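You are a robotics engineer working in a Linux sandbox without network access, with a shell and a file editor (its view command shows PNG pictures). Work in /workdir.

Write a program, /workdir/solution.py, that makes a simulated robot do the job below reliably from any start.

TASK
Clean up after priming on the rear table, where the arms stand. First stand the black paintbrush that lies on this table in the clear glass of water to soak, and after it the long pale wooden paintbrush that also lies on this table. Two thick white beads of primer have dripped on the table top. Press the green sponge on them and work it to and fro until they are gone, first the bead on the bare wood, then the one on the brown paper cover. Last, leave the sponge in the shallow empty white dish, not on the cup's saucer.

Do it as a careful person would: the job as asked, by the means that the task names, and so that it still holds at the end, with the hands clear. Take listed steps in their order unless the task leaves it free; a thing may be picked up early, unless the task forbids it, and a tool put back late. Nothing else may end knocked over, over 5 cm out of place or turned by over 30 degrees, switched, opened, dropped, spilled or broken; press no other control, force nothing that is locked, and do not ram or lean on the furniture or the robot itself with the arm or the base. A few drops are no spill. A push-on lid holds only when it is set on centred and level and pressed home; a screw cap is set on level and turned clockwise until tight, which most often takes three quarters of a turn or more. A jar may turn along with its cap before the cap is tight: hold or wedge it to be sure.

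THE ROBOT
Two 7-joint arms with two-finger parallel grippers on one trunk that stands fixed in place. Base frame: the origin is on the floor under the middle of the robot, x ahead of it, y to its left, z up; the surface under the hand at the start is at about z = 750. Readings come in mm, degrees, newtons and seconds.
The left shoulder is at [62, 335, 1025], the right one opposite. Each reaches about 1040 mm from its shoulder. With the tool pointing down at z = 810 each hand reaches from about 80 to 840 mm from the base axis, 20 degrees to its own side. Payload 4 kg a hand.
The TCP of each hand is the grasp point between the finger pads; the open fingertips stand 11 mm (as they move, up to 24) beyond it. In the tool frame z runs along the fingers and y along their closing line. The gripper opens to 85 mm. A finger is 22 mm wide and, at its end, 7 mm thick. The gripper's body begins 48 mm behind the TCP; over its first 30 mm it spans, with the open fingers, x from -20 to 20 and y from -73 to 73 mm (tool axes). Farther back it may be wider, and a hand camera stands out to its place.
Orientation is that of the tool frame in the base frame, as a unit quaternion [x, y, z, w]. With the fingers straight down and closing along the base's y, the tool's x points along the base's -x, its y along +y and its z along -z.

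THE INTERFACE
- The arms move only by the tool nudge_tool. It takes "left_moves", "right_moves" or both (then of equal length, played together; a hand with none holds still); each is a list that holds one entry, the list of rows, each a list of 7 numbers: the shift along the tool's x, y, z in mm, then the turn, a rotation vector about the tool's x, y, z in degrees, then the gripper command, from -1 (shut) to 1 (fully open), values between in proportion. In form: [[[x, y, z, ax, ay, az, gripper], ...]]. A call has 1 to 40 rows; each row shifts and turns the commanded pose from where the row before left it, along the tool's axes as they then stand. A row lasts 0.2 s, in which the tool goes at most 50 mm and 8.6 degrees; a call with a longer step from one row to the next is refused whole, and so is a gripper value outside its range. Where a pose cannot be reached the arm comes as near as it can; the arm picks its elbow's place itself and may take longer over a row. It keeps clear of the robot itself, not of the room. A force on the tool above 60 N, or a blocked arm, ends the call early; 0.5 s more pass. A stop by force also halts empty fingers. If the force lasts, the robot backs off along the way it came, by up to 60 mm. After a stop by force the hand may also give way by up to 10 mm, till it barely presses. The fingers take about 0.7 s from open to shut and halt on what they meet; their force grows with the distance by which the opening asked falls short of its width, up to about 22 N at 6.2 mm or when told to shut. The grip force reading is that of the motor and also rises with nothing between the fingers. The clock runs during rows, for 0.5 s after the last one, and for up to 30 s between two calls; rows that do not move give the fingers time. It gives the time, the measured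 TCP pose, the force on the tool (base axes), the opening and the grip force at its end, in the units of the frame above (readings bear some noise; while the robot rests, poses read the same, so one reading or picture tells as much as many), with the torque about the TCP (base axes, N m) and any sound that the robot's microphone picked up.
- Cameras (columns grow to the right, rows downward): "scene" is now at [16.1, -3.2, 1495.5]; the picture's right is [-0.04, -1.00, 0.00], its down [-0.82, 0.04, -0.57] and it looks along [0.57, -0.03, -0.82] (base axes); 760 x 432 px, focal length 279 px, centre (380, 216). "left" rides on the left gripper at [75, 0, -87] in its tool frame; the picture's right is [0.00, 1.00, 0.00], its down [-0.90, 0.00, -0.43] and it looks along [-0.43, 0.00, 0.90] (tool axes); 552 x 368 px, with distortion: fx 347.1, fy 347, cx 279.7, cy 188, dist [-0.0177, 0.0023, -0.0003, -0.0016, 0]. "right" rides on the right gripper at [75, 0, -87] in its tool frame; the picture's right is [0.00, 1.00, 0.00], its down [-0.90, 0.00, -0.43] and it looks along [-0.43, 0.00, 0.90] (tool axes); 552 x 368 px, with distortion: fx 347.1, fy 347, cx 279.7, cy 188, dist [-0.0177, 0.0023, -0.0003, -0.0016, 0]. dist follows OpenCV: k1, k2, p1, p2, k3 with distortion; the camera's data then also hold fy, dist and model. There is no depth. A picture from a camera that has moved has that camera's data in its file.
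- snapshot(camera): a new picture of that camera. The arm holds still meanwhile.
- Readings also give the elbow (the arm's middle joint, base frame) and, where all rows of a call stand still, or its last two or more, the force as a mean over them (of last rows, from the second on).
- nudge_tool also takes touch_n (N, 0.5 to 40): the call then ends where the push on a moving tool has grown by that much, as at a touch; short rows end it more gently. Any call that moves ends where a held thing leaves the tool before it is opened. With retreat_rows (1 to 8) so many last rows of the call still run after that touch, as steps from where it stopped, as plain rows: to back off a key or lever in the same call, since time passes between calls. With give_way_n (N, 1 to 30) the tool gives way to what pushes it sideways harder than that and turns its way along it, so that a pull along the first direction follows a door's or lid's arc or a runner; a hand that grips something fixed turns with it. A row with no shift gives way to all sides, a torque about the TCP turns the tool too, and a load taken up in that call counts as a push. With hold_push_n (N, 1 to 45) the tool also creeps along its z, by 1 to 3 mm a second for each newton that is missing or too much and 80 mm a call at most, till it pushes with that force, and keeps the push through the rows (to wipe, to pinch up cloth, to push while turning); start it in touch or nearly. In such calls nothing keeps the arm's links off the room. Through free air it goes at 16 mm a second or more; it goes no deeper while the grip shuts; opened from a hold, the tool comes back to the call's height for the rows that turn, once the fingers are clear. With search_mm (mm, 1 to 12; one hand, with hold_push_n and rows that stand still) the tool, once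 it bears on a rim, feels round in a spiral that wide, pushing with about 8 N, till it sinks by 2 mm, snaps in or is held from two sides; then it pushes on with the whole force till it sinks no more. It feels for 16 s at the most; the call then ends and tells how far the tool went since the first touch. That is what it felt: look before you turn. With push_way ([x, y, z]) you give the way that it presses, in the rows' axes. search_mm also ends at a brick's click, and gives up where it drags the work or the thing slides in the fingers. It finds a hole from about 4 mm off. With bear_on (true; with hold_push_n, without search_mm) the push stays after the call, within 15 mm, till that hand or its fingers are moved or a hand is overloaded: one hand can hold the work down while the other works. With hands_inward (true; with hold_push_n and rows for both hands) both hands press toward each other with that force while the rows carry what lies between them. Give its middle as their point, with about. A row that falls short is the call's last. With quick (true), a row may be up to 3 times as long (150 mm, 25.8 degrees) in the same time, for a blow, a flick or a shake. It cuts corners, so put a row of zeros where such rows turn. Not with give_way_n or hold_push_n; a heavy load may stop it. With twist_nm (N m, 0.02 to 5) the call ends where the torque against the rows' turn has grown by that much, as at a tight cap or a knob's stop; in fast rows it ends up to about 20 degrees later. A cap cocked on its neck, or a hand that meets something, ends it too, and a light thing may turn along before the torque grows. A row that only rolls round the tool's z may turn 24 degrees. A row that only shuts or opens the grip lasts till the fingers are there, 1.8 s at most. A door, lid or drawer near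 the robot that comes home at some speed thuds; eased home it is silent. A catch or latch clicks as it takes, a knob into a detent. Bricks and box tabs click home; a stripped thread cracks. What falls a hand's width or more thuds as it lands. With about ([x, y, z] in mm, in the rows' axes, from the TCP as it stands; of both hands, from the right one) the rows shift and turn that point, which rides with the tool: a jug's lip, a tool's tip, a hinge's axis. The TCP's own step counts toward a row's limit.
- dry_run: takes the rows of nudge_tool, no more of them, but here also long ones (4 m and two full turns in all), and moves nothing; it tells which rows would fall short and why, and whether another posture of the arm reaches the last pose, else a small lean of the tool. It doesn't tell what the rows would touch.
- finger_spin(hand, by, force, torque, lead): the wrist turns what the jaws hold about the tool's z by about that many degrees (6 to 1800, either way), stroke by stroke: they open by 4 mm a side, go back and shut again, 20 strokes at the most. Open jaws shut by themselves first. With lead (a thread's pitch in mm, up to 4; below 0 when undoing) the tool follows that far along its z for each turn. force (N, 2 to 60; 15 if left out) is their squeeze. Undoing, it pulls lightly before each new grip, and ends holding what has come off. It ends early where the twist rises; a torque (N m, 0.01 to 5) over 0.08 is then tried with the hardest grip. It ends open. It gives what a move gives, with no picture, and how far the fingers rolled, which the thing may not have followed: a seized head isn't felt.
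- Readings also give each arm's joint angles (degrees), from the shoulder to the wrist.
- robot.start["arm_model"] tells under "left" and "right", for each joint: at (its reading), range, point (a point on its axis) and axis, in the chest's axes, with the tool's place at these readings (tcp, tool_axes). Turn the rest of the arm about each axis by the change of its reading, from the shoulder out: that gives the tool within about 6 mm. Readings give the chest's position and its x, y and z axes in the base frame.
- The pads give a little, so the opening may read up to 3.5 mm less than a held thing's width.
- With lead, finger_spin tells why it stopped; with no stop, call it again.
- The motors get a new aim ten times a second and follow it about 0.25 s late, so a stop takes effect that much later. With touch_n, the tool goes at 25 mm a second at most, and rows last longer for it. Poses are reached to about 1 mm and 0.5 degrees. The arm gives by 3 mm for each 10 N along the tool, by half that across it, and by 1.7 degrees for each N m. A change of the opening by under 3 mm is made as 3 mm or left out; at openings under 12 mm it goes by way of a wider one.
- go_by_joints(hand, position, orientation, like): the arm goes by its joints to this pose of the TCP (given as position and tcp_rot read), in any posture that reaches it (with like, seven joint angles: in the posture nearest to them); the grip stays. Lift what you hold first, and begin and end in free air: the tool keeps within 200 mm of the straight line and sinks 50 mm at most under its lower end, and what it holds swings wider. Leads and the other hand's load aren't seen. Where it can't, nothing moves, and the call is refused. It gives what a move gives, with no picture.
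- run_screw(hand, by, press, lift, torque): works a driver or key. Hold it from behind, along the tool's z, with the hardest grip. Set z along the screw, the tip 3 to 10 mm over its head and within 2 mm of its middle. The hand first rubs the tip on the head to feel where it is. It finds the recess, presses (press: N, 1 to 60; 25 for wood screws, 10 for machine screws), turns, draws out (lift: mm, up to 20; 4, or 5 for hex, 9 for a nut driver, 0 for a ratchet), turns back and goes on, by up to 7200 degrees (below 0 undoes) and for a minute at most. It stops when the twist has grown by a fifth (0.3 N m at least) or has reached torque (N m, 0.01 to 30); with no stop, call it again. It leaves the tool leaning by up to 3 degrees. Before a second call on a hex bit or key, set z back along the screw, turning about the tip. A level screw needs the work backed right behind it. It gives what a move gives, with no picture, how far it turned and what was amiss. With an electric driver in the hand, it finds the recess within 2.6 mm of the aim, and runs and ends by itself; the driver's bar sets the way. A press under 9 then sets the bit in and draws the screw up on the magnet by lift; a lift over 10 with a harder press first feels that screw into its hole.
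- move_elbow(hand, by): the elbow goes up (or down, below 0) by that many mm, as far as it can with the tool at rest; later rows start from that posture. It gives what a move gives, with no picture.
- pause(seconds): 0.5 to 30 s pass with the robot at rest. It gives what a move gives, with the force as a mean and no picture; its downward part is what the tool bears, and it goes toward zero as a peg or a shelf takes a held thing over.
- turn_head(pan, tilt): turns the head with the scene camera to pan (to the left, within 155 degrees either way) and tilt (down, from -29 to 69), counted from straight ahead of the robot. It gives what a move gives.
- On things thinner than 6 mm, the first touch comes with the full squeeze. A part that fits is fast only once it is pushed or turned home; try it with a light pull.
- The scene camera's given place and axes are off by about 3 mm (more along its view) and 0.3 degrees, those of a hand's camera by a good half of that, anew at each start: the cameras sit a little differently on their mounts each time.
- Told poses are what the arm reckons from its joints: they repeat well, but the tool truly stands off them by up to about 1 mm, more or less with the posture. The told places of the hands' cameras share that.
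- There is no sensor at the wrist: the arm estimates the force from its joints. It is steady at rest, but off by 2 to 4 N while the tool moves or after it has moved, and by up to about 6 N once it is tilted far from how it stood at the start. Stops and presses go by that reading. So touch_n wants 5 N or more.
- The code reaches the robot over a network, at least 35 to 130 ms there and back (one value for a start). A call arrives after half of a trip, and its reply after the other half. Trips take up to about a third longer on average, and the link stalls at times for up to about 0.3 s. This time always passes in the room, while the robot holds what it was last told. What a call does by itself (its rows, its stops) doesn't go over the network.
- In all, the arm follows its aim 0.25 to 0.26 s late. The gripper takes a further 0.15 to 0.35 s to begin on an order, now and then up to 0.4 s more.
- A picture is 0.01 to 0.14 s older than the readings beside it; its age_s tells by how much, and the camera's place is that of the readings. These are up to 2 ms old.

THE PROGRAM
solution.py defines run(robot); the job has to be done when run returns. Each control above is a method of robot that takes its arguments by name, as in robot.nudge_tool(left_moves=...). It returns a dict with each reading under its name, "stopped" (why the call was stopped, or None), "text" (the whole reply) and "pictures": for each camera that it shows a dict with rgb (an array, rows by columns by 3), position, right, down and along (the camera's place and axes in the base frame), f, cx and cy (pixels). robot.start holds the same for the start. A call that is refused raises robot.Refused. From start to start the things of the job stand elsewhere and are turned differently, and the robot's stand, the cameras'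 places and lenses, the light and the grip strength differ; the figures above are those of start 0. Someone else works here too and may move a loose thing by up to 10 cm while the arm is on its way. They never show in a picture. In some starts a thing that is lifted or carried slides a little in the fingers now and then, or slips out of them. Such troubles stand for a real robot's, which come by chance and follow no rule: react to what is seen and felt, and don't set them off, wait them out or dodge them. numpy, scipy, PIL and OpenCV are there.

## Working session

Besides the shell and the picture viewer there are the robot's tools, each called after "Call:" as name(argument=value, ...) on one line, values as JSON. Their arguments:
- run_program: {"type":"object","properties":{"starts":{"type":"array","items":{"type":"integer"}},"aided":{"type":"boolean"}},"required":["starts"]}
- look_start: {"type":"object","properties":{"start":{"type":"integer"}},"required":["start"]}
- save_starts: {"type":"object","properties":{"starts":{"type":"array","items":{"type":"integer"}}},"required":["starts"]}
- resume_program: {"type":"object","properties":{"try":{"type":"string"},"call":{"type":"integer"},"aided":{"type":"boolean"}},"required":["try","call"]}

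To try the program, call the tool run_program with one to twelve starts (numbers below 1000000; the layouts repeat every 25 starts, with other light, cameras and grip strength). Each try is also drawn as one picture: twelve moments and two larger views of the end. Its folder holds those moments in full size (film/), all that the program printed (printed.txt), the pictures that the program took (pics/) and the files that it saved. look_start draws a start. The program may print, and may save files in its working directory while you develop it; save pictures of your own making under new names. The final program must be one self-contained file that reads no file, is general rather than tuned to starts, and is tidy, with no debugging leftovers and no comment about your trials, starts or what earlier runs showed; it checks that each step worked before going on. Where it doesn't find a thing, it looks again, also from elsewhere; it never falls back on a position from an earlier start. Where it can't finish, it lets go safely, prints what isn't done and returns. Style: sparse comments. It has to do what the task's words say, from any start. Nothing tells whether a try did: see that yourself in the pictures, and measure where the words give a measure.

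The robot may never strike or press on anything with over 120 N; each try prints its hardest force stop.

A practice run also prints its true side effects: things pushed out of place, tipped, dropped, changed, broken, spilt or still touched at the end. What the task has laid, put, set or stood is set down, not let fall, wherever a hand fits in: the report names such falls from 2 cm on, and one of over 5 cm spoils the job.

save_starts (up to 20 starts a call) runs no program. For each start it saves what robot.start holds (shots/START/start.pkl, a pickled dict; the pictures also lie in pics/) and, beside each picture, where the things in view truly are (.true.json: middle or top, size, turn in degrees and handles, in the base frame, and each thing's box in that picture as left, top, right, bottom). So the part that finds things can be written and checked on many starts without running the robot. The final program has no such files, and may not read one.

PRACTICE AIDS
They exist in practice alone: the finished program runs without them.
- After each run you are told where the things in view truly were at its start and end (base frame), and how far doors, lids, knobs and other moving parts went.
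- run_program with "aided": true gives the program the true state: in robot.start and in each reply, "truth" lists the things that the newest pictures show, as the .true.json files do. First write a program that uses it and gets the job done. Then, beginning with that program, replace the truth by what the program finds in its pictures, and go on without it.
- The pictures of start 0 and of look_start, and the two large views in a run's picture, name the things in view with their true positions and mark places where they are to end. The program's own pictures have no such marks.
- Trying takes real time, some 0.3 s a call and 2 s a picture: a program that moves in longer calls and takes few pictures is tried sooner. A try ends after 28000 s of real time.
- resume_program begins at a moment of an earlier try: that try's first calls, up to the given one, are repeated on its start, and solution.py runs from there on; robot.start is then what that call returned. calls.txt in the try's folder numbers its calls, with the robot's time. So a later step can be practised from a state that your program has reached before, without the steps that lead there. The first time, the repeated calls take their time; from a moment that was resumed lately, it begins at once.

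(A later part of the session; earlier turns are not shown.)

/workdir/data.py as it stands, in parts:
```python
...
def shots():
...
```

```bash
cd /workdir; cat dev/x_log.py dev/x_aided.py; cat env.py data.py tags.py evalp.py mont.py
```

```text
import pickle as _pk, json as _js
class Logged:
    """Development wrapper: keeps every picture with the robot's state and the truth."""
    def __init__(self, robot):
        self._r = robot; self.Refused = robot.Refused; self.n = 0; self.tag = 'start'
        self.start = dict(robot.start); self.state = robot.start; self.truth = {}
        self._keep(robot.start)
    def _keep(self, r):
        for t in r.get('truth', []): self.truth[t['name']] = t
        if 'left_position' in r: self.state = r
        for cam, pic in r.get('pictures', {}).items():
            st = {k: v for k, v in self.state.items() if k not in ('pictures', 'truth')}
            st['arm_model'] = self.start.get('arm_model')
            d = dict(pic); d.pop('rgb')
            _pk.dump({'cam': cam, 'pic': d, 'state': st, 'truth': r.get('truth'), 'tag': self.tag, 'n': self.n}, open(f'm{self.n:03d}_{cam}.pkl', 'wb'))
    def __getattr__(self, name):
        def call(**kw):
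            self.n += 1
            r = getattr(self._r, name)(**kw)
            self._keep(r)
            if name == 'dry_run':
                if 'short' in r['text']: print(f'  #{self.n} dry:', r['text'][:200])
            elif r.get('stopped'): print(f'  #{self.n} stopped:', r['stopped'][:110])
            if 'sound' in r['text'] or 'heard' in r['text']: print(f'  #{self.n}', [l for l in r['text'].split('\n') if 'sound' in l or 'heard' in l])
            return r
        return call

Brush=namedtuple('Brush','name length outline')
B={'flat paintbrush':Brush('black',217,([0,25,55,100,217],[8,8,5,5.5,3.2])),'bristle paintbrush':Brush('pale',272,([0,30,60,110,272],[9,8,5.5,6.5,3.8]))}
np.set_printoptions(precision=2,suppress=True,linewidth=200)
def run(robot):
    robot=Logged(robot); b=Body(robot); T=robot.truth
    def snap(c,tag):
        robot.tag=tag; return robot.snapshot(camera=c)
    for h in HANDS: b.park(h)
    robot.turn_head(pan=-8,tilt=56); snap('scene','survey')
    b.posts['far']=(np.array([1000,-330.]),230,980)
    for h,spots in (('left',[(400,250),(740,220)]),('right',[(400,-380),(690,-280)])):
        for s in spots:
            print('aim',h,s,b.aim(h,at_height(s,TABLE),480),b.pose(h)[0],b.joints(h)); snap(h,'survey')
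        b.park(h)
    del b.posts['far']
    if 'kitchen roll' in T: b.posts['roll']=(np.array(T['kitchen roll']['centre']),56,978)
    glass=np.array(T['brush water glass']['centre']); b.posts['glass']=(glass,40,GLASS_RIM)
    for name,br in (B.items() if BRUSHES else []):
        c=np.array(T[name]['centre'])
        h='left' if c[1]>-60 else 'right'
        print('aim',b.aim(h,c,320)); snap(h,'close '+br.name)
        d=-heading(T[name]['yaw']*1.0); tip=np.array(T[name]['centre'])-d*br.length/2
        glass=np.array(T['brush water glass']['centre'])
        p,R,price=brush_grasps(br,tip,d)
        pre=p-LIFT*R[...,2]
        ok=np.flatnonzero(np.maximum(b.arms[h].stretch(p,R),b.arms[h].stretch(pre,R))<731)
        ok=ok[np.argsort(price[ok])][:24]
        g,(P,RR),ex=b.paths_to(h,pre[ok],R[ok]); g=ok[g]
        P,RR=joined((P,RR),sweep(pre[g],R[g],p[g],R[g],3),sweep(p[g],R[g],pre[g],R[g],2))
        c,Q=b.rate(h,P,RR,opening=32,low=slice(15,None)); c=c+price[g]+ex
        tot=np.full(len(c),np.inf)
        for i in np.argsort(c)[:10]:
            if np.isfinite(c[i]):
                k=g[i]; tot[i]=c[i]+stand_paths(b,h,br,glass,[],Q[i,-1],pre[k],R[k],R[k].T@(tip-p[k]),R[k].T@d,25)[0].min()
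        i=b.best(h,tot,P,RR); k=g[i]
        print(name,'grasp',tot[i],p[k],R[k][:,2],'plan q',Q[i,15])
        b.opening[h]=32
        b.go(h,P[i,:16],RR[i,:16]); print('at pre',b.joints(h)); snap(h,'pre '+br.name); print(T[name])
        b.move(h,p[k]-8*R[k][:,2],R[k],0.6)
        b.fingers(h,19)
        t=b.feel(h,12*R[k][:,2]); print('touch',t,b.pose(h)[0]-p[k],b.now[h+'_ft_force'])
        b.fingers(h,0); print('grip',b.width(h),b.now[h+'_grip_force'],b.now[h+'_ft_force'],b.pose(h)[0]-p[k])
        snap(h,'grip '+br.name); print(T[name])
        p0,R0=b.pose(h); tip_t,ax_t=R0.T@(at_height(tip,TABLE+5)-p0),R0.T@d
        b.load[h]=brush_balls(br,tip_t,ax_t)
        def held(tag):
            p1,R1=b.pose(h); a=R1@ax_t
            print(tag,'expect',p1+R1@tip_t+a*br.length/2,'yaw',np.degrees(np.arctan2(-a[1],-a[0])).round(1),'tilt',np.degrees(np.arcsin(a[2])).round(1),'true',[T[name][k] for k in ('centre','yaw','tilt','foot_top_z')],b.width(h),b.now[h+'_ft_force'])
        b.move(h,pre[k],R[k],0.5); snap(h,'lift '+br.name); held('lift')
        c,P,RR=stand_paths(b,h,br,glass,[],None,*b.pose(h),tip_t,ax_t,120)
        i=b.best(h,c,P,RR); print('stand',c[i],RR[i,20][:,2],'lean',RR[i,20]@ax_t)
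        b.go(h,P[i,:18],RR[i,:18],0.7); print(b.joints(h)); snap(h,'own over '+br.name); held('over')
        o=OTHER[h]
        print('aim',b.aim(o,at_height(glass,880),380,slants=(25,38,50,62))); snap(o,'over '+br.name); snap('scene','over '+br.name); held('over'); print(T['brush water glass'])
        print('feel',b.feel(h,P[i,20]-b.pose(h)[0],5,4)); snap(o,'in '+br.name); held('in')
        b.load[h]=None
        b.fingers(h,45); snap(o,'open '+br.name); held('open')
        b.move(h,P[i,-1],None,0.4); snap(o,'free '+br.name); held('free')
        t=T[name]; tl=np.radians(t['tilt']); a=-heading(t['yaw']*1.0)*np.cos(tl)+UP*np.sin(tl)
        b.rods[name]=brush_balls(br,np.array(t['centre'])-a*br.length/2,a)
        b.opening[h]=85
        b.park(h); snap(o,'stand '+br.name); snap('scene','stand '+br.name); held('stand'); print(T['brush water glass'])
        b.park(o)
        print('aim',b.aim('left',at_height(glass,850),380)); snap('left','top '+br.name); b.park('left')

    h='right'
    def view(c,tag):
        r=snap(c,tag); return View(r['pictures'][c],np.vstack([b.balls(x) for x in HANDS if x!=c]),None if c=='scene' else b.width(c))
    off=at_height(np.array(T['plastic wrapping film']['centre'])-[458,80,0],0)
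    beads=[]
    for c in ([630,-180,751],[260,182,751]):
        c=np.array(c)+off; hh='right' if c[1]<0 else 'left'
        b.aim(hh,c,300); v=view(hh,'bead')
        pts,col=v.plan(c,48,1.0); w=np.nan_to_num(col[...,2]-col[...,0],nan=-1); w-=np.percentile(w,30)
        m=w>0.5*np.percentile(w,95); beads.append(pts[m].mean(0)); print('bead',beads[-1],m.sum())
        b.park(hh)
    b.aim(h,np.array(T['drip dish']['centre']),320); snap(h,'dish')
    b.aim(h,np.array(T['sponge']['centre']),300); snap(h,'sponge')
    def inhand():
        p1,R1=b.pose(h); t=T['sponge']; print('   in tool',(np.array(t['centre'])-p1)@R1,'z',t['centre'][2],t['top_z'],[c[2] for c in t['corners']],b.width(h),b.now[h+'_grip_force'])
    def sponge():
        c=np.array(T['sponge']['corners']); e=np.roll(c,1,0)-c; e[:,2]=0
        return np.array(T['sponge']['centre']),unit(e[np.argmax(np.linalg.norm(e,axis=1))])
    c,d=sponge()
    pitch,way=grid((PITCH,),(1,-1)); R=frame(way[:,None]*d,-UP); R=turned(R[...,1],pitch)@R
    p=at_height(c,TABLE+DEPTH+11*abs(np.sin(np.radians(PITCH))))-finger_reach(GRIP)*R[...,2]
    print(R[...,2],R[...,0])
    k=b.travel(h,p+80*UP,R); snap(h,'pre sponge')
    b.move(h,p[k],R[k],0.5)
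    for w in (56,48,GRIP):
        b.fingers(h,w); print('grip',w,b.width(h),b.now[h+'_grip_force'])
    snap(h,'grip sponge'); inhand()
    p0,R0=b.pose(h); c_t=R0.T@(at_height(c,TABLE)-p0)
    b.move(h,p[k]+95*UP,R[k],0.5); snap(h,'lift sponge'); inhand()
    for bead in beads:
        yaw=np.arange(0,360,15.); Rs=turned(UP,yaw)@R0; ps=at_height(bead,TABLE)-apply(Rs,c_t)
        j=b.travel(h,ps+95*UP,Rs,np.clip(b.arms[h].stretch(ps,Rs)-640,0,None)/20); print('at bead',j,b.joints(h))
        snap(h,'over bead')
        for rep in range(3):
            b.move(h,ps[j]+10*UP,Rs[j],0.6); f0=b.now[h+'_ft_force']
            print('feel',b.feel(h,-20*UP),b.pose(h)[0]-ps[j],b.now[h+'_ft_force'],f0)
            way=Rs[j].T@unit(at_height(Rs[j][:,rep%2],0)); down=Rs[j].T@-UP
            steps=[0,0,0,1,1,-1,-1,-1,-1,1,1,1,1,-1,-1,-1,-1,1,1]
            if rep==0: steps=[0,0,0,1,-1,-1,1]
            b.send(h,[[*(way*11*s),0,0,0,GRIP/42.5-1] for s in steps],hold_push_n=PUSH,push_way=down.tolist())
            print('wiped',b.pose(h)[0]-ps[j],b.now[h+'_ft_force'],b.width(h)); snap(h,'wipe'); inhand()
            b.move(h,ps[j]+95*UP,Rs[j],0.6)
            b.move(h,ps[j]+95*UP-50*unit(at_height(Rs[j][:,0],0)),Rs[j],0.6); snap(h,'after wipe')
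            b.move(h,ps[j]+95*UP,Rs[j],0.6)
    dish=np.array(T['drip dish']['centre']); ps=at_height(dish,TABLE)-apply(Rs,c_t)
    j=b.travel(h,ps+110*UP,Rs); snap(h,'over dish'); snap('scene','over dish')
    b.move(h,ps[j]+28*UP,Rs[j],0.6)
    print('feel',b.feel(h,-28*UP),b.pose(h)[0]-ps[j],b.now[h+'_ft_force']); snap(h,'in dish'); inhand()
    b.fingers(h,78); b.move(h,ps[j]+110*UP,Rs[j],0.5); b.opening[h]=85
    b.aim(h,dish,320); snap(h,'end dish'); print(T['sponge'],T['drip dish'])
    b.park(h); snap('scene','end')
BRUSHES=True; PITCH=-15; PUSH=10; GRIP=40; DEPTH=7
import sys,os; sys.path.insert(0,'/workdir')
from data import *; from mont import mont
exec(''.join(open('/workdir/dev/'+f).read() for f in ('a_head.py','b_kin.py','c_view.py','c_find.py','d_body.py','e_plan.py') if os.path.exists('/workdir/dev/'+f)))
np.set_printoptions(precision=2,suppress=True,linewidth=200)
class Rb: pass
def view(m):
    rb=Rb(); rb.start=m['state']; b=Body(rb); cam=m['cam']
    return View(pic(m),np.vstack([b.balls(h) for h in HANDS if h!=cam]),None if cam=='scene' else b.width(cam))
def show(col): return np.ascontiguousarray(np.clip(np.nan_to_num(np.exp(col)-8),0,255).astype(np.uint8)[::-1,::-1,::-1])
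def gray(a,lo,hi): return cv2.cvtColor(np.ascontiguousarray(np.clip((np.nan_to_num(a,nan=lo)-lo)/(hi-lo)*255,0,255).astype(np.uint8)[::-1,::-1]),cv2.COLOR_GRAY2BGR)
def true_brush(m,name):
    t=truth(m,name)
    if t is None: return None
    tl=np.radians(t['tilt']) if t['centre'][2]>762 else 0
    a=-heading(t['yaw']*1.0)*np.cos(tl)+UP*np.sin(tl)
    return np.array(t['centre'])-a*t['size'][0]/2,a
import glob,pickle,os,cv2
def load(d):
    out=[]
    for cam in ('left','right','scene'):
        ms=sorted(glob.glob(f'{d}/m*_{cam}.pkl')); ps=sorted(glob.glob(f'{d}/pics/*_{cam}.png'))
        ps=ps[len(ps)-len(ms):]
        for f,p in zip(ms,ps):
            m=pickle.load(open(f,'rb')); m['file']=p; m['run']=os.path.basename(d); out.append(m)
    return sorted(out,key=lambda m:m['n'])
def pic(m):
    return dict(m['pic'],rgb=cv2.imread(m['file'])[...,::-1].copy())
import json
def shots():
    out=[]
    for d in sorted(glob.glob('/workdir/shots/*'),key=lambda d:int(d.split('/')[-1])):
        s=pickle.load(open(d+'/start.pkl','rb'))
        T=[t for c in ('scene','left','right') for t in json.load(open(f'{d}/pics/000_{c}.true.json'))['things']]
        for cam,p in s['pictures'].items():
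            p=dict(p); p.pop('rgb')
            out.append(dict(cam=cam,pic=p,state={k:v for k,v in s.items() if k!='pictures'},truth=T,tag='start',n=0,file=f'{d}/pics/000_{cam}.png',run='shot'+d.split('/')[-1]))
    return out
def truth(m,name):
    for t in m['truth'] or []:
        if t['name']==name: return t
import sys,cv2
from mont import mont
from data import *
pat=sys.argv[2].split(','); cols=int(sys.argv[3]); sc=float(sys.argv[4])
ims=[]
for d in sys.argv[1].split(','):
  for m in load(d):
    if any((m['tag']+' '+m['cam']).startswith(p) or p==str(m['n']) for p in pat):
        im=cv2.imread(m['file'])
        if im.shape[1]>552: im=im[30:398,100:652]
        im=im.copy(); cv2.putText(im,f"{m['run'][:3]} {m['n']} {m['tag']} {m['cam']}",(3,16),0,0.6,(0,255,255),2); ims.append(im)
mont(ims,'/workdir/view/a.png',cols,sc)
import sys,time
from env import *
what=sys.argv[1].split(','); src=sys.argv[2]; verbose=len(sys.argv)>3
M=[]
if 'shots' in src: M+=shots()
for pat in src.split(','):
    if pat!='shots': M+=[m for d in sorted(glob.glob('runs/'+pat+'*')) for m in load(d) if m['tag'].split(' ')[0] in ('survey','close','bead','dish','sponge','top','find')]
F={'black':('flat paintbrush',lambda v,c,h:find_brushes(v,BLACK,c,h)),'pale':('bristle paintbrush',lambda v,c,h:find_brushes(v,PALE,c,h)),
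   'glass':('brush water glass',find_glasses),'dish':('drip dish',find_dishes),'sponge':('sponge',find_sponges),'bead':(None,find_beads)}
last={}
for w in what:
    name,f=F[w]; rows=[]; t0=time.time()
    for m in M:
        for t in m['truth'] or []: last[m['run'],t['name']]=t
        t=last.get((m['run'],name))
        v=view(m); fs=sorted(f(v,np.array([600,-100,750.]),680),key=lambda x:-x.score)
        if w=='bead':
            print(m['run'],m['n'],m['cam'],[(round(x.score,2),x.at[:2].round().tolist()) for x in fs if x.score>0.15]); continue
        if t is None or (w in('black','pale') and t['centre'][2]>765): continue
        c=np.array(t['centre'],float); vis=np.isfinite(v.sample(c[None,None])).all()
        good=bad=None
        for x in fs:
            p=x.at+(x.axis*t['size'][0]/2 if w in('black','pale') else 0); e=(p-c)[:2]
            ok=np.linalg.norm(e)<25
            if w in('black','pale'): ang=(np.degrees(np.arctan2(-x.axis[1],-x.axis[0]))-t['yaw']+180)%360-180; ok&=abs(ang)<10; e=np.array([e@x.axis[:2],np.cross(x.axis,p-c)[2],ang])
            if ok and good is None: good=(x.score,e)
            if not ok and bad is None: bad=(x.score,p[:2].round())
        rows.append((m,vis,good,bad))
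        flag=(vis and (good is None or (bad and bad[0]>good[0]-0.1))) 
        if verbose or flag: print(w,m['run'],m['n'],m['tag'],m['cam'],'vis' if vis else '---',None if good is None else (round(float(good[0]),2),good[1].round(1)),'| false',None if bad is None else (round(float(bad[0]),2),bad[1]))
    for kind in ('scene','hand'):
        R=[r for r in rows if (r[0]['cam']=='scene')==(kind=='scene')]
        g=[r[2][0] for r in R if r[1] and r[2]]; b=[r[3][0] for r in R if r[3]]; e=np.abs([r[2][1] for r in R if r[1] and r[2]])
        if g: print('==',w,kind,'found',len(g),'of',sum(r[1] for r in R),'scores',np.percentile(g,[0,10,50]).round(2),'false',np.percentile(b or [0],[50,90,100]).round(2),'err med',np.median(e,0).round(1),'max',e.max(0).round(1))
    print('   time/view',round((time.time()-t0)/len(M),2))
import sys,cv2,numpy as np
def mont(files,out,cols=2,scale=1.0,crop=None):
    ims=[]
    for f in files:
        im=cv2.imread(f) if isinstance(f,str) else f
        if crop: im=im[crop[1]:crop[3],crop[0]:crop[2]]
        im=cv2.resize(im,None,fx=scale,fy=scale,interpolation=cv2.INTER_CUBIC if scale>1 else cv2.INTER_AREA)
        if isinstance(f,str): cv2.putText(im,f[-34:],(3,12),0,0.4,(0,255,255),1)
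        ims.append(im)
    h=max(i.shape[0] for i in ims);w=max(i.shape[1] for i in ims)
    rows=(len(ims)+cols-1)//cols
    M=np.zeros((rows*h,cols*w,3),np.uint8)
    for k,i in enumerate(ims): M[k//cols*h:k//cols*h+i.shape[0],k%cols*w:k%cols*w+i.shape[1]]=i
    cv2.imwrite(out,M)
if __name__=='__main__':
    mont(sys.argv[4:],sys.argv[1],int(sys.argv[2]),float(sys.argv[3]))
```

View /workdir/start0/pics/000_scene.png

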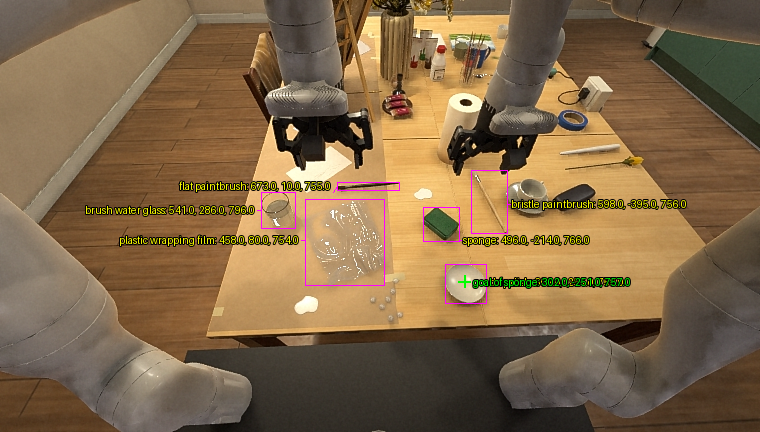

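```bash
cd /workdir; python tags.py runs/005_start11 "survey scene,close,pre black,pre pale,own over,over black r,over black l,over pale r,over pale l,top,lift" 4 0.72; cat runs/005_start11/printed.txt | cut -c1-260 | head -60
```

```text
aim left (400, 250) True [ 418.3  280.4 1122.4] [ 10.1   5.3  -3.2  87.2   6.5  86.1 -73.9]
aim left (740, 220) True [ 678.4  249.7 1120.8] [ 11.5  34.7  -0.2  46.6   9.   85.2 -72.4]
aim right (400, -380) True [ 417.9 -411.  1125.2] [104.1  -8.2 105.9  89.6  13.2  84.8 -58.9]
aim right (690, -280) True [ 614. -325. 1116.] [135.8 -28.8 109.7  78.7  35.5  70.3 -56.7]
aim True
flat paintbrush grasp 1.7170926374923912 [735.27 304.98 774.2 ] [ 0.  0. -1.] plan q [ -0.64  60.91  -9.21  39.08   8.15  80.41 -77.21]
at pre [  4.7  60.1   8.8  40.2  -7.5  80.  -70.9]
{'name': 'flat paintbrush', 'centre': [746.0, 338.0, 755.0], 'size': [217.0, 16.0, 11.0], 'yaw': 72.0, 'tilt': 1, 'foot_top_z': [748.0, 762.0]}
  #31 stopped: stopped in row 11 (left hand): the force on the tool changed by as much as was asked; the commanded pose now l
touch True [ 0.23 -0.08  1.  ] [0.4, 1.3, 2.5]
grip 11.2 31.1 [0.3, 1.3, 2.4] [ 0.23 -0.08  1.1 ]
{'name': 'flat paintbrush', 'centre': [746.0, 338.0, 755.0], 'size': [217.0, 16.0, 11.0], 'yaw': 72.0, 'tilt': 1, 'foot_top_z': [748.0, 762.0]}
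lift expect [745.2 337.8 848.4] yaw 72.0 tilt 0.0 true [[746.0, 338.0, 848.0], 72.0, 1, [842.0, 855.0]] 11.2 [-0.5, -0.1, 0.4]
stand 0.9376851818187535 [-0.63 -0.58 -0.51] lean [-0.26 -0.46  0.85]
[-15.7  34.6  -8.3  97.5 -26.2 100.  -36.8]
over expect [322.25 236.17 967.09] yaw 60.3 tilt 58.4 true [[323.0, 236.0, 967.0], 60.0, 59, [871.0, 1063.0]] 11.2 [-0.4, 0.7, 0.2]
aim True
over expect [322.77 236.31 966.88] yaw 60.2 tilt 58.5 true [[323.0, 237.0, 967.0], 60.0, 59, [871.0, 1063.0]] 11.2 [-1.3, 0.4, -0.6]
{'name': 'brush water glass', 'centre': [355.0, 294.0, 796.0], 'size': [80.0, 78.0, 92.0], 'yaw': 44.0, 'tilt': 0, 'foot_top_z': [750.0, 842.0]}
feel False
in expect [337.27 261.81 855.58] yaw 60.2 tilt 58.5 true [[339.0, 262.0, 856.0], 60.0, 59, [760.0, 951.0]] 11.2 [-1.4, -1.6, 0.4]
open expect [338.09 261.73 855.79] yaw 60.4 tilt 58.3 true [[337.0, 264.0, 849.0], 59.0, 53, [759.0, 939.0]] 45.1 [-1.2, -1.5, 0.7]
free expect [377.79 300.73 887.69] yaw 60.4 tilt 58.3 true [[337.0, 264.0, 849.0], 59.0, 53, [759.0, 939.0]] 45.1 [-2.2, -0.5, -0.9]
stand expect [ 285.27  690.51 1139.09] yaw 60.1 tilt 0.2 true [[337.0, 264.0, 849.0], 59.0, 53, [759.0, 939.0]] 85.1 [-1.1, 0.2, 0.4]
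{'name': 'brush water glass', 'centre': [355.0, 294.0, 796.0], 'size': [80.0, 78.0, 92.0], 'yaw': 44.0, 'tilt': 0, 'foot_top_z': [750.0, 842.0]}
aim True
aim True
bristle paintbrush grasp 3.842074651309576 [ 482.12 -271.35  774.2 ] [ 0.  0. -1.] plan q [  22.65   28.85   21.14  106.11  -13.66   47.51 -128.63]
at pre [  42.    35.2   51.2  106.9  -33.8   54.  -109.3]
{'name': 'bristle paintbrush', 'centre': [467.0, -287.0, 756.0], 'size': [272.0, 18.0, 13.0], 'yaw': -134.0, 'tilt': 1, 'foot_top_z': [748.0, 764.0]}
  #68 stopped: stopped in row 11 (right hand): the force on the tool changed by as much as was asked; the commanded pose now 
touch True [-0.12 -0.55  0.2 ] [-1.1, -0.8, 0.8]
grip 12.8 30.6 [-1.1, -0.3, 0.1] [-0.02 -0.45  0.4 ]
{'name': 'bristle paintbrush', 'centre': [467.0, -287.0, 756.0], 'size': [272.0, 18.0, 13.0], 'yaw': -134.0, 'tilt': 1, 'foot_top_z': [748.0, 764.0]}
lift expect [ 466.01 -286.56  850.06] yaw -134.1 tilt 0.1 true [[466.0, -287.0, 851.0], -134.0, 1, [843.0, 858.0]] 12.8 [-0.7, -0.8, -1.0]
stand 3.232612789283893 [-0.29  0.91 -0.3 ] lean [0.21 0.36 0.91]
[ 46.8  50.7  11.9  74.6 -94.3  68.1 -77.8]
over expect [401.12 340.8  994.79] yaw -119.9 tilt 65.0 true [[402.0, 340.0, 995.0], -119.0, 72, [868.0, 1122.0]] 12.8 [2.3, -3.7, -1.6]
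aim True
over expect [401.22 340.6  995.79] yaw -119.9 tilt 65.0 true [[402.0, 340.0, 996.0], -119.0, 72, [869.0, 1123.0]] 12.8 [0.7, -2.6, -1.4]
{'name': 'brush water glass', 'centre': [355.0, 294.0, 796.0], 'size': [80.0, 78.0, 92.0], 'yaw': 44.0, 'tilt': 0, 'foot_top_z': [750.0, 842.0]}
feel False
in expect [392.12 323.5  887.19] yaw -119.9 tilt 65.0 true [[393.0, 323.0, 888.0], -119.0, 72, [761.0, 1015.0]] 12.8 [1.1, -1.5, -1.2]
open expect [392.12 323.47 887.4 ] yaw -118.9 tilt 65.2 true [[386.0, 335.0, 875.0], -116.0, 58, [759.0, 992.0]] 45.1 [-0.6, -2.6, -1.4]
free expect [409.41 264.19 905.57] yaw -118.8 tilt 65.0 true [[386.0, 335.0, 875.0], -116.0, 58, [759.0, 992.0]] 45.1 [1.1, -2.1, -1.9]
stand expect [ 277.59 -679.82 1134.94] yaw -60.4 tilt 0.7 true [[386.0, 335.0, 875.0], -116.0, 58, [759.0, 992.0]] 85.1 [0.2, 2.1, -2.4]
{'name': 'brush water glass', 'centre': [355.0, 294.0, 796.0], 'size': [80.0, 78.0, 92.0], 'yaw': 44.0, 'tilt': 0, 'foot_top_z': [750.0, 842.0]}
aim True
bead [ 633.12 -178.38  751.  ] 2285
bead [266.45 186.42 751.  ] 2743
[[ 0.21 -0.16 -0.97]
 [-0.21  0.16 -0.97]] [[-0.77  0.58 -0.26]
 [ 0.77 -0.58 -0.26]]
grip 56 57.3 3.9
grip 48 49.3 5.9
grip 40 41.9 7.9
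   in tool [-2.5   0.56 18.39] z 766.0 782.0 [753.0, 754.0, 754.0, 753.0] 41.9 7.9
   in tool [-0.85  0.02 24.35] z 852.0 871.0 [840.0, 841.0, 840.0, 839.0] 41.3 6.2
at bead 20 [ 17.4  44.6  20.1  75.6 -32.4  62.7 -84.8]
  #127 stopped: stopped in row 15 (right hand): the force on the tool changed by as much as was asked; the commanded pose now 
```

View /workdir/view/a.png

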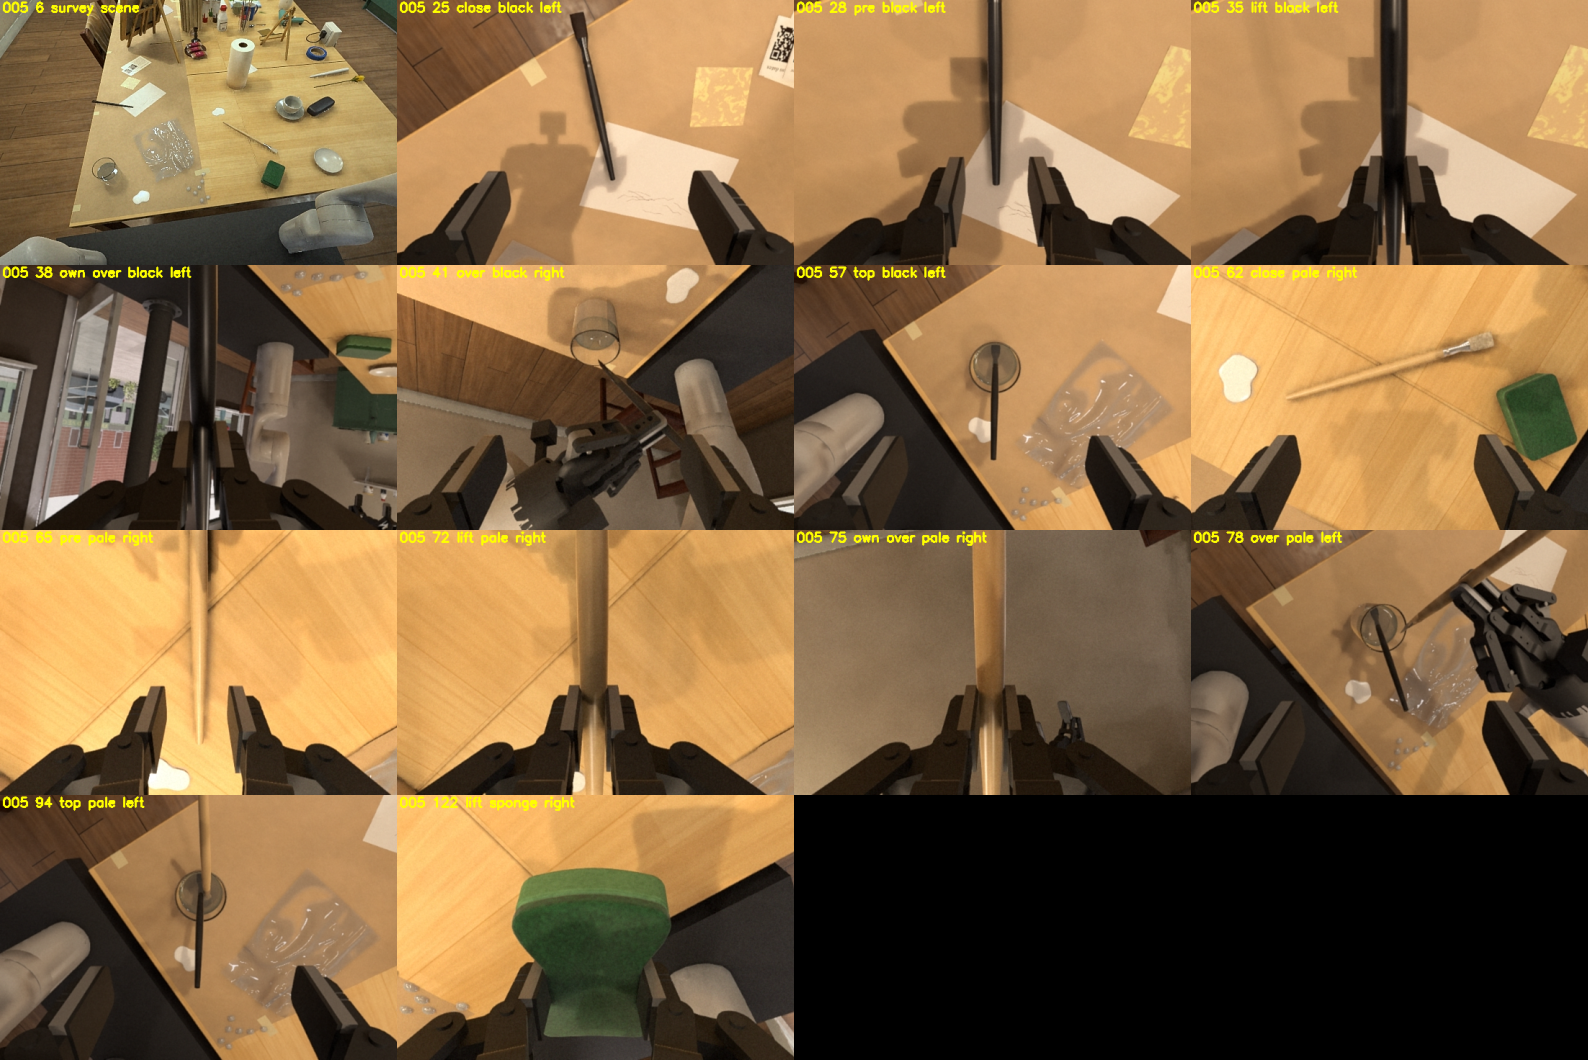

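```bash
cd /workdir; python tags.py runs/005_start11,runs/005_start4 "bead,over bead,after wipe" 5 0.6; tail -42 runs/005_start11/printed.txt | cut -c1-200; cat runs/005_start11/calls.txt | tail -3
```

```text
stand expect [ 277.59 -679.82 1134.94] yaw -60.4 tilt 0.7 true [[386.0, 335.0, 875.0], -116.0, 58, [759.0, 992.0]] 85.1 [0.2, 2.1, -2.4]
{'name': 'brush water glass', 'centre': [355.0, 294.0, 796.0], 'size': [80.0, 78.0, 92.0], 'yaw': 44.0, 'tilt': 0, 'foot_top_z': [750.0, 842.0]}
aim True
bead [ 633.12 -178.38  751.  ] 2285
bead [266.45 186.42 751.  ] 2743
[[ 0.21 -0.16 -0.97]
 [-0.21  0.16 -0.97]] [[-0.77  0.58 -0.26]
 [ 0.77 -0.58 -0.26]]
grip 56 57.3 3.9
grip 48 49.3 5.9
grip 40 41.9 7.9
   in tool [-2.5   0.56 18.39] z 766.0 782.0 [753.0, 754.0, 754.0, 753.0] 41.9 7.9
   in tool [-0.85  0.02 24.35] z 852.0 871.0 [840.0, 841.0, 840.0, 839.0] 41.3 6.2
at bead 20 [ 17.4  44.6  20.1  75.6 -32.4  62.7 -84.8]
  #127 stopped: stopped in row 15 (right hand): the force on the tool changed by as much as was asked; the commanded pose now 
feel True [ 0.71 -0.26  1.4 ] [-0.9, -1.2, 2.8] [0.7, -0.9, 0.8]
wiped [ 0.81  0.34 -3.3 ] [-0.1, 0.5, 6.4] 41.9
   in tool [-2.34 -0.04 15.98] z 765.0 782.0 [753.0, 753.0, 753.0, 753.0] 41.9 8.8
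  #135 stopped: stopped in row 12 (right hand): the force on the tool changed by as much as was asked; the commanded pose now 
feel True [ 0.41 -0.46  2.4 ] [-1.0, -2.9, 0.1] [-0.7, -1.6, -2.0]
wiped [ 4.81 -1.06 -7.  ] [4.5, -1.1, 7.1] 42.2
   in tool [-4.21 -1.86 11.64] z 766.0 784.0 [776.0, 753.0, 755.0, 779.0] 42.2 8.8
  #143 stopped: stopped in row 16 (right hand): the force on the tool changed by as much as was asked; the commanded pose now 
feel True [ 0.51  0.54 -0.9 ] [-1.2, -0.6, 0.0] [0.5, -0.7, -0.8]
wiped [ 2.81  6.04 -8.3 ] [0.3, 5.8, 10.3] 41.9
   in tool [-4.77  0.09 11.55] z 765.0 785.0 [777.0, 766.0, 755.0, 754.0] 41.9 8.7
at bead 19 [ 35.4  46.6 -56.6  96.   55.7  50.7 135.7]
  #155 stopped: stopped in row 16 (right hand): the force on the tool changed by as much as was asked; the commanded pose now 
feel True [-0.81  0.82 -2.2 ] [0.2, -1.4, 1.8] [-0.9, -1.0, -2.2]
wiped [ 0.09  2.82 -7.8 ] [0.7, 1.3, 7.3] 42.2
   in tool [-3.4  -0.57 11.62] z 765.0 783.0 [768.0, 753.0, 753.0, 767.0] 42.2 8.6
  #163 stopped: stopped in row 18 (right hand): the force on the tool changed by as much as was asked; the commanded pose now 
feel True [-0.61  1.02 -2.4 ] [-0.2, -1.1, 2.2] [0.5, -0.9, -1.1]
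wiped [ 6.19 -0.28 -8.7 ] [6.8, -4.9, 12.5] 41.9
   in tool [-4.3  -1.23  9.93] z 766.0 784.0 [777.0, 753.0, 755.0, 778.0] 41.9 8.1
  #171 stopped: stopped in row 17 (right hand): the force on the tool changed by as much as was asked; the commanded pose now 
feel True [-0.31 -0.48 -3.4 ] [-0.7, -0.6, 0.9] [-0.1, -2.1, -1.9]
wiped [ 0.49  2.72 -8.4 ] [0.7, 2.9, 5.4] 41.9
   in tool [-5.85 -0.35 10.7 ] z 766.0 785.0 [777.0, 777.0, 756.0, 755.0] 41.9 8.5
feel False [0.51 0.58 0.1 ] [-0.3, 0.5, 2.0]
   in tool [-4.77 -0.49 12.9 ] z 772.0 792.0 [767.0, 767.0, 774.0, 773.0] 41.9 7.6
{'name': 'sponge', 'centre': [302.0, -578.0, 777.0], 'corners': [[247.0, -584.0, 769.0], [285.0, -630.0, 769.0], [356.0, -573.0, 785.0], [319.0, -526.0, 786.0]], 'top_z': 797.0} {'name': 'drip dish', 
190 292.5 s dry_run
191 296.1 s nudge_tool
192 296.1 s snapshot
```

View /workdir/view/a.png

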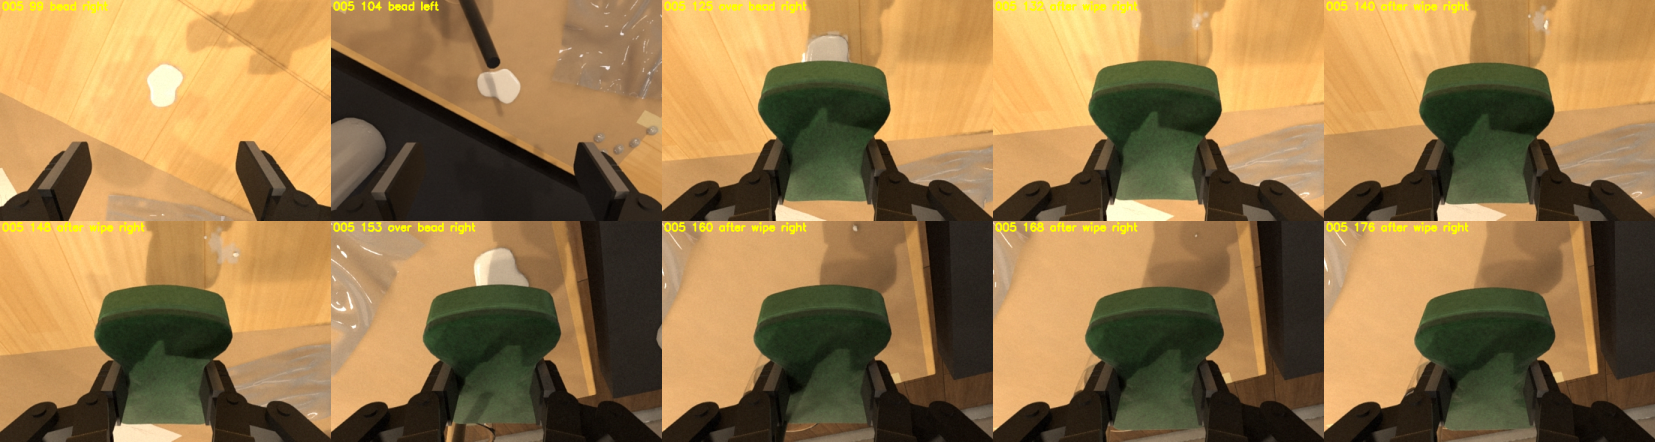

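```bash
cd /workdir; tail -12 runs/005_start4/printed.txt | cut -c1-330; python - <<'E'
from env import *
for m in shots():
    if m['cam']=='scene':
        T={t['name']:t for t in m['truth']}
        print(m['run'],*[(n[:5],T[n]['centre'][:2],T[n].get('yaw')) if n in T else (n[:5],None) for n in ('flat paintbrush','bristle paintbrush','brush water glass','sponge','drip dish')])
E
```

```text
  File "<frozen runpy>", line 88, in _run_code
  File "solution.py", line 613, in run
    b.move(h,P[i,-1],None,0.4); snap(o,'free '+br.name); held('free')
    ~~~~~~^^^^^^^^^^^^^^^^^^^^
  File "solution.py", line 381, in move
    self.go(hand, p[None], (self.pose(hand)[1] if R is None else R)[None], pace)
    ~~~~~~~^^^^^^^^^^^^^^^^^^^^^^^^^^^^^^^^^^^^^^^^^^^^^^^^^^^^^^^^^^^^^^^^^^^^^
  File "solution.py", line 378, in go
    raise Trouble(f"the {hand} arm fell short of its goal")
<run_path>.Trouble: the left arm fell short of its goal
shot0 ('flat ', [673.0, 10.0], 95.0) ('brist', [598.0, -395.0], 9.0) ('brush', [541.0, 286.0], -149.0) ('spong', [496.0, -214.0], None) ('drip ', [302.0, -251.0], -109.0)
shot1 ('flat ', [763.0, 272.0], 39.0) ('brist', [651.0, -361.0], -179.0) ('brush', [579.0, 230.0], 173.0) ('spong', [598.0, -169.0], None) ('drip ', [367.0, -401.0], 162.0)
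shot2 ('flat ', [759.0, 418.0], 87.0) ('brist', [676.0, -260.0], -175.0) ('brush', [399.0, 466.0], -176.0) ('spong', [523.0, -174.0], None) ('drip ', [466.0, -384.0], -27.0)
shot3 ('flat ', [680.0, 11.0], 100.0) ('brist', [581.0, -402.0], 19.0) ('brush', [437.0, 316.0], 124.0) ('spong', [231.0, -236.0], None) ('drip ', [436.0, -609.0], 154.0)
shot4 ('flat ', [852.0, 324.0], -83.0) ('brist', [716.0, -307.0], -178.0) ('brush', [665.0, 290.0], -150.0) ('spong', [684.0, -96.0], None) ('drip ', [455.0, -511.0], 68.0)
shot5 ('flat ', [741.0, 406.0], 17.0) ('brist', [640.0, -308.0], 3.0) ('brush', [440.0, 417.0], 98.0) ('spong', [521.0, -203.0], None) ('drip ', [403.0, -382.0], -13.0)
shot6 ('flat ', [717.0, 45.0], -104.0) ('brist', [399.0, -260.0], 14.0) ('brush', [347.0, 270.0], 19.0) ('spong', [514.0, -406.0], None) ('drip ', [337.0, -439.0], 54.0)
shot7 ('flat ', [711.0, 377.0], -46.0) ('brist', [570.0, -237.0], 170.0) ('brush', [381.0, 388.0], -159.0) ('spong', [440.0, -118.0], None) ('drip ', [300.0, -435.0], 176.0)
shot8 ('flat ', [846.0, 78.0], -98.0) ('brist', [696.0, -275.0], -161.0) ('brush', [477.0, 376.0], -5.0) ('spong', [416.0, -147.0], None) ('drip ', [366.0, -341.0], 85.0)
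shot9 ('flat ', [631.0, -157.0], 5.0) ('brist', [608.0, -431.0], 12.0) ('brush', [675.0, 264.0], -136.0) ('spong', [372.0, -309.0], None) ('drip ', [476.0, -593.0], 73.0)
shot10 ('flat ', [730.0, 128.0], -70.0) ('brist', [490.0, -199.0], 172.0) ('brush', [739.0, 421.0], -3.0) ('spong', [396.0, -77.0], None) ('drip ', [498.0, -379.0], 9.0)
shot11 ('flat ', [746.0, 338.0], 72.0) ('brist', [467.0, -287.0], -134.0) ('brush', [355.0, 294.0], 44.0) ('spong', [275.0, -328.0], None) ('drip ', [306.0, -575.0], 42.0)
shot12 ('flat ', [516.0, 266.0], -4.0) ('brist', [548.0, -306.0], 72.0) ('brush', [707.0, 363.0], 69.0) ('spong', [541.0, -100.0], None) ('drip ', [385.0, -431.0], 150.0)
shot13 ('flat ', [821.0, 321.0], -38.0) ('brist', [676.0, -356.0], 35.0) ('brush', [661.0, 344.0], -26.0) ('spong', [376.0, -189.0], None) ('drip ', [476.0, -494.0], 73.0)
shot14 ('flat ', [682.0, 292.0], 176.0) ('brist', [515.0, -347.0], -171.0) ('brush', [438.0, 301.0], 104.0) ('spong', [487.0, -182.0], None) ('drip ', [381.0, -517.0], 31.0)
```

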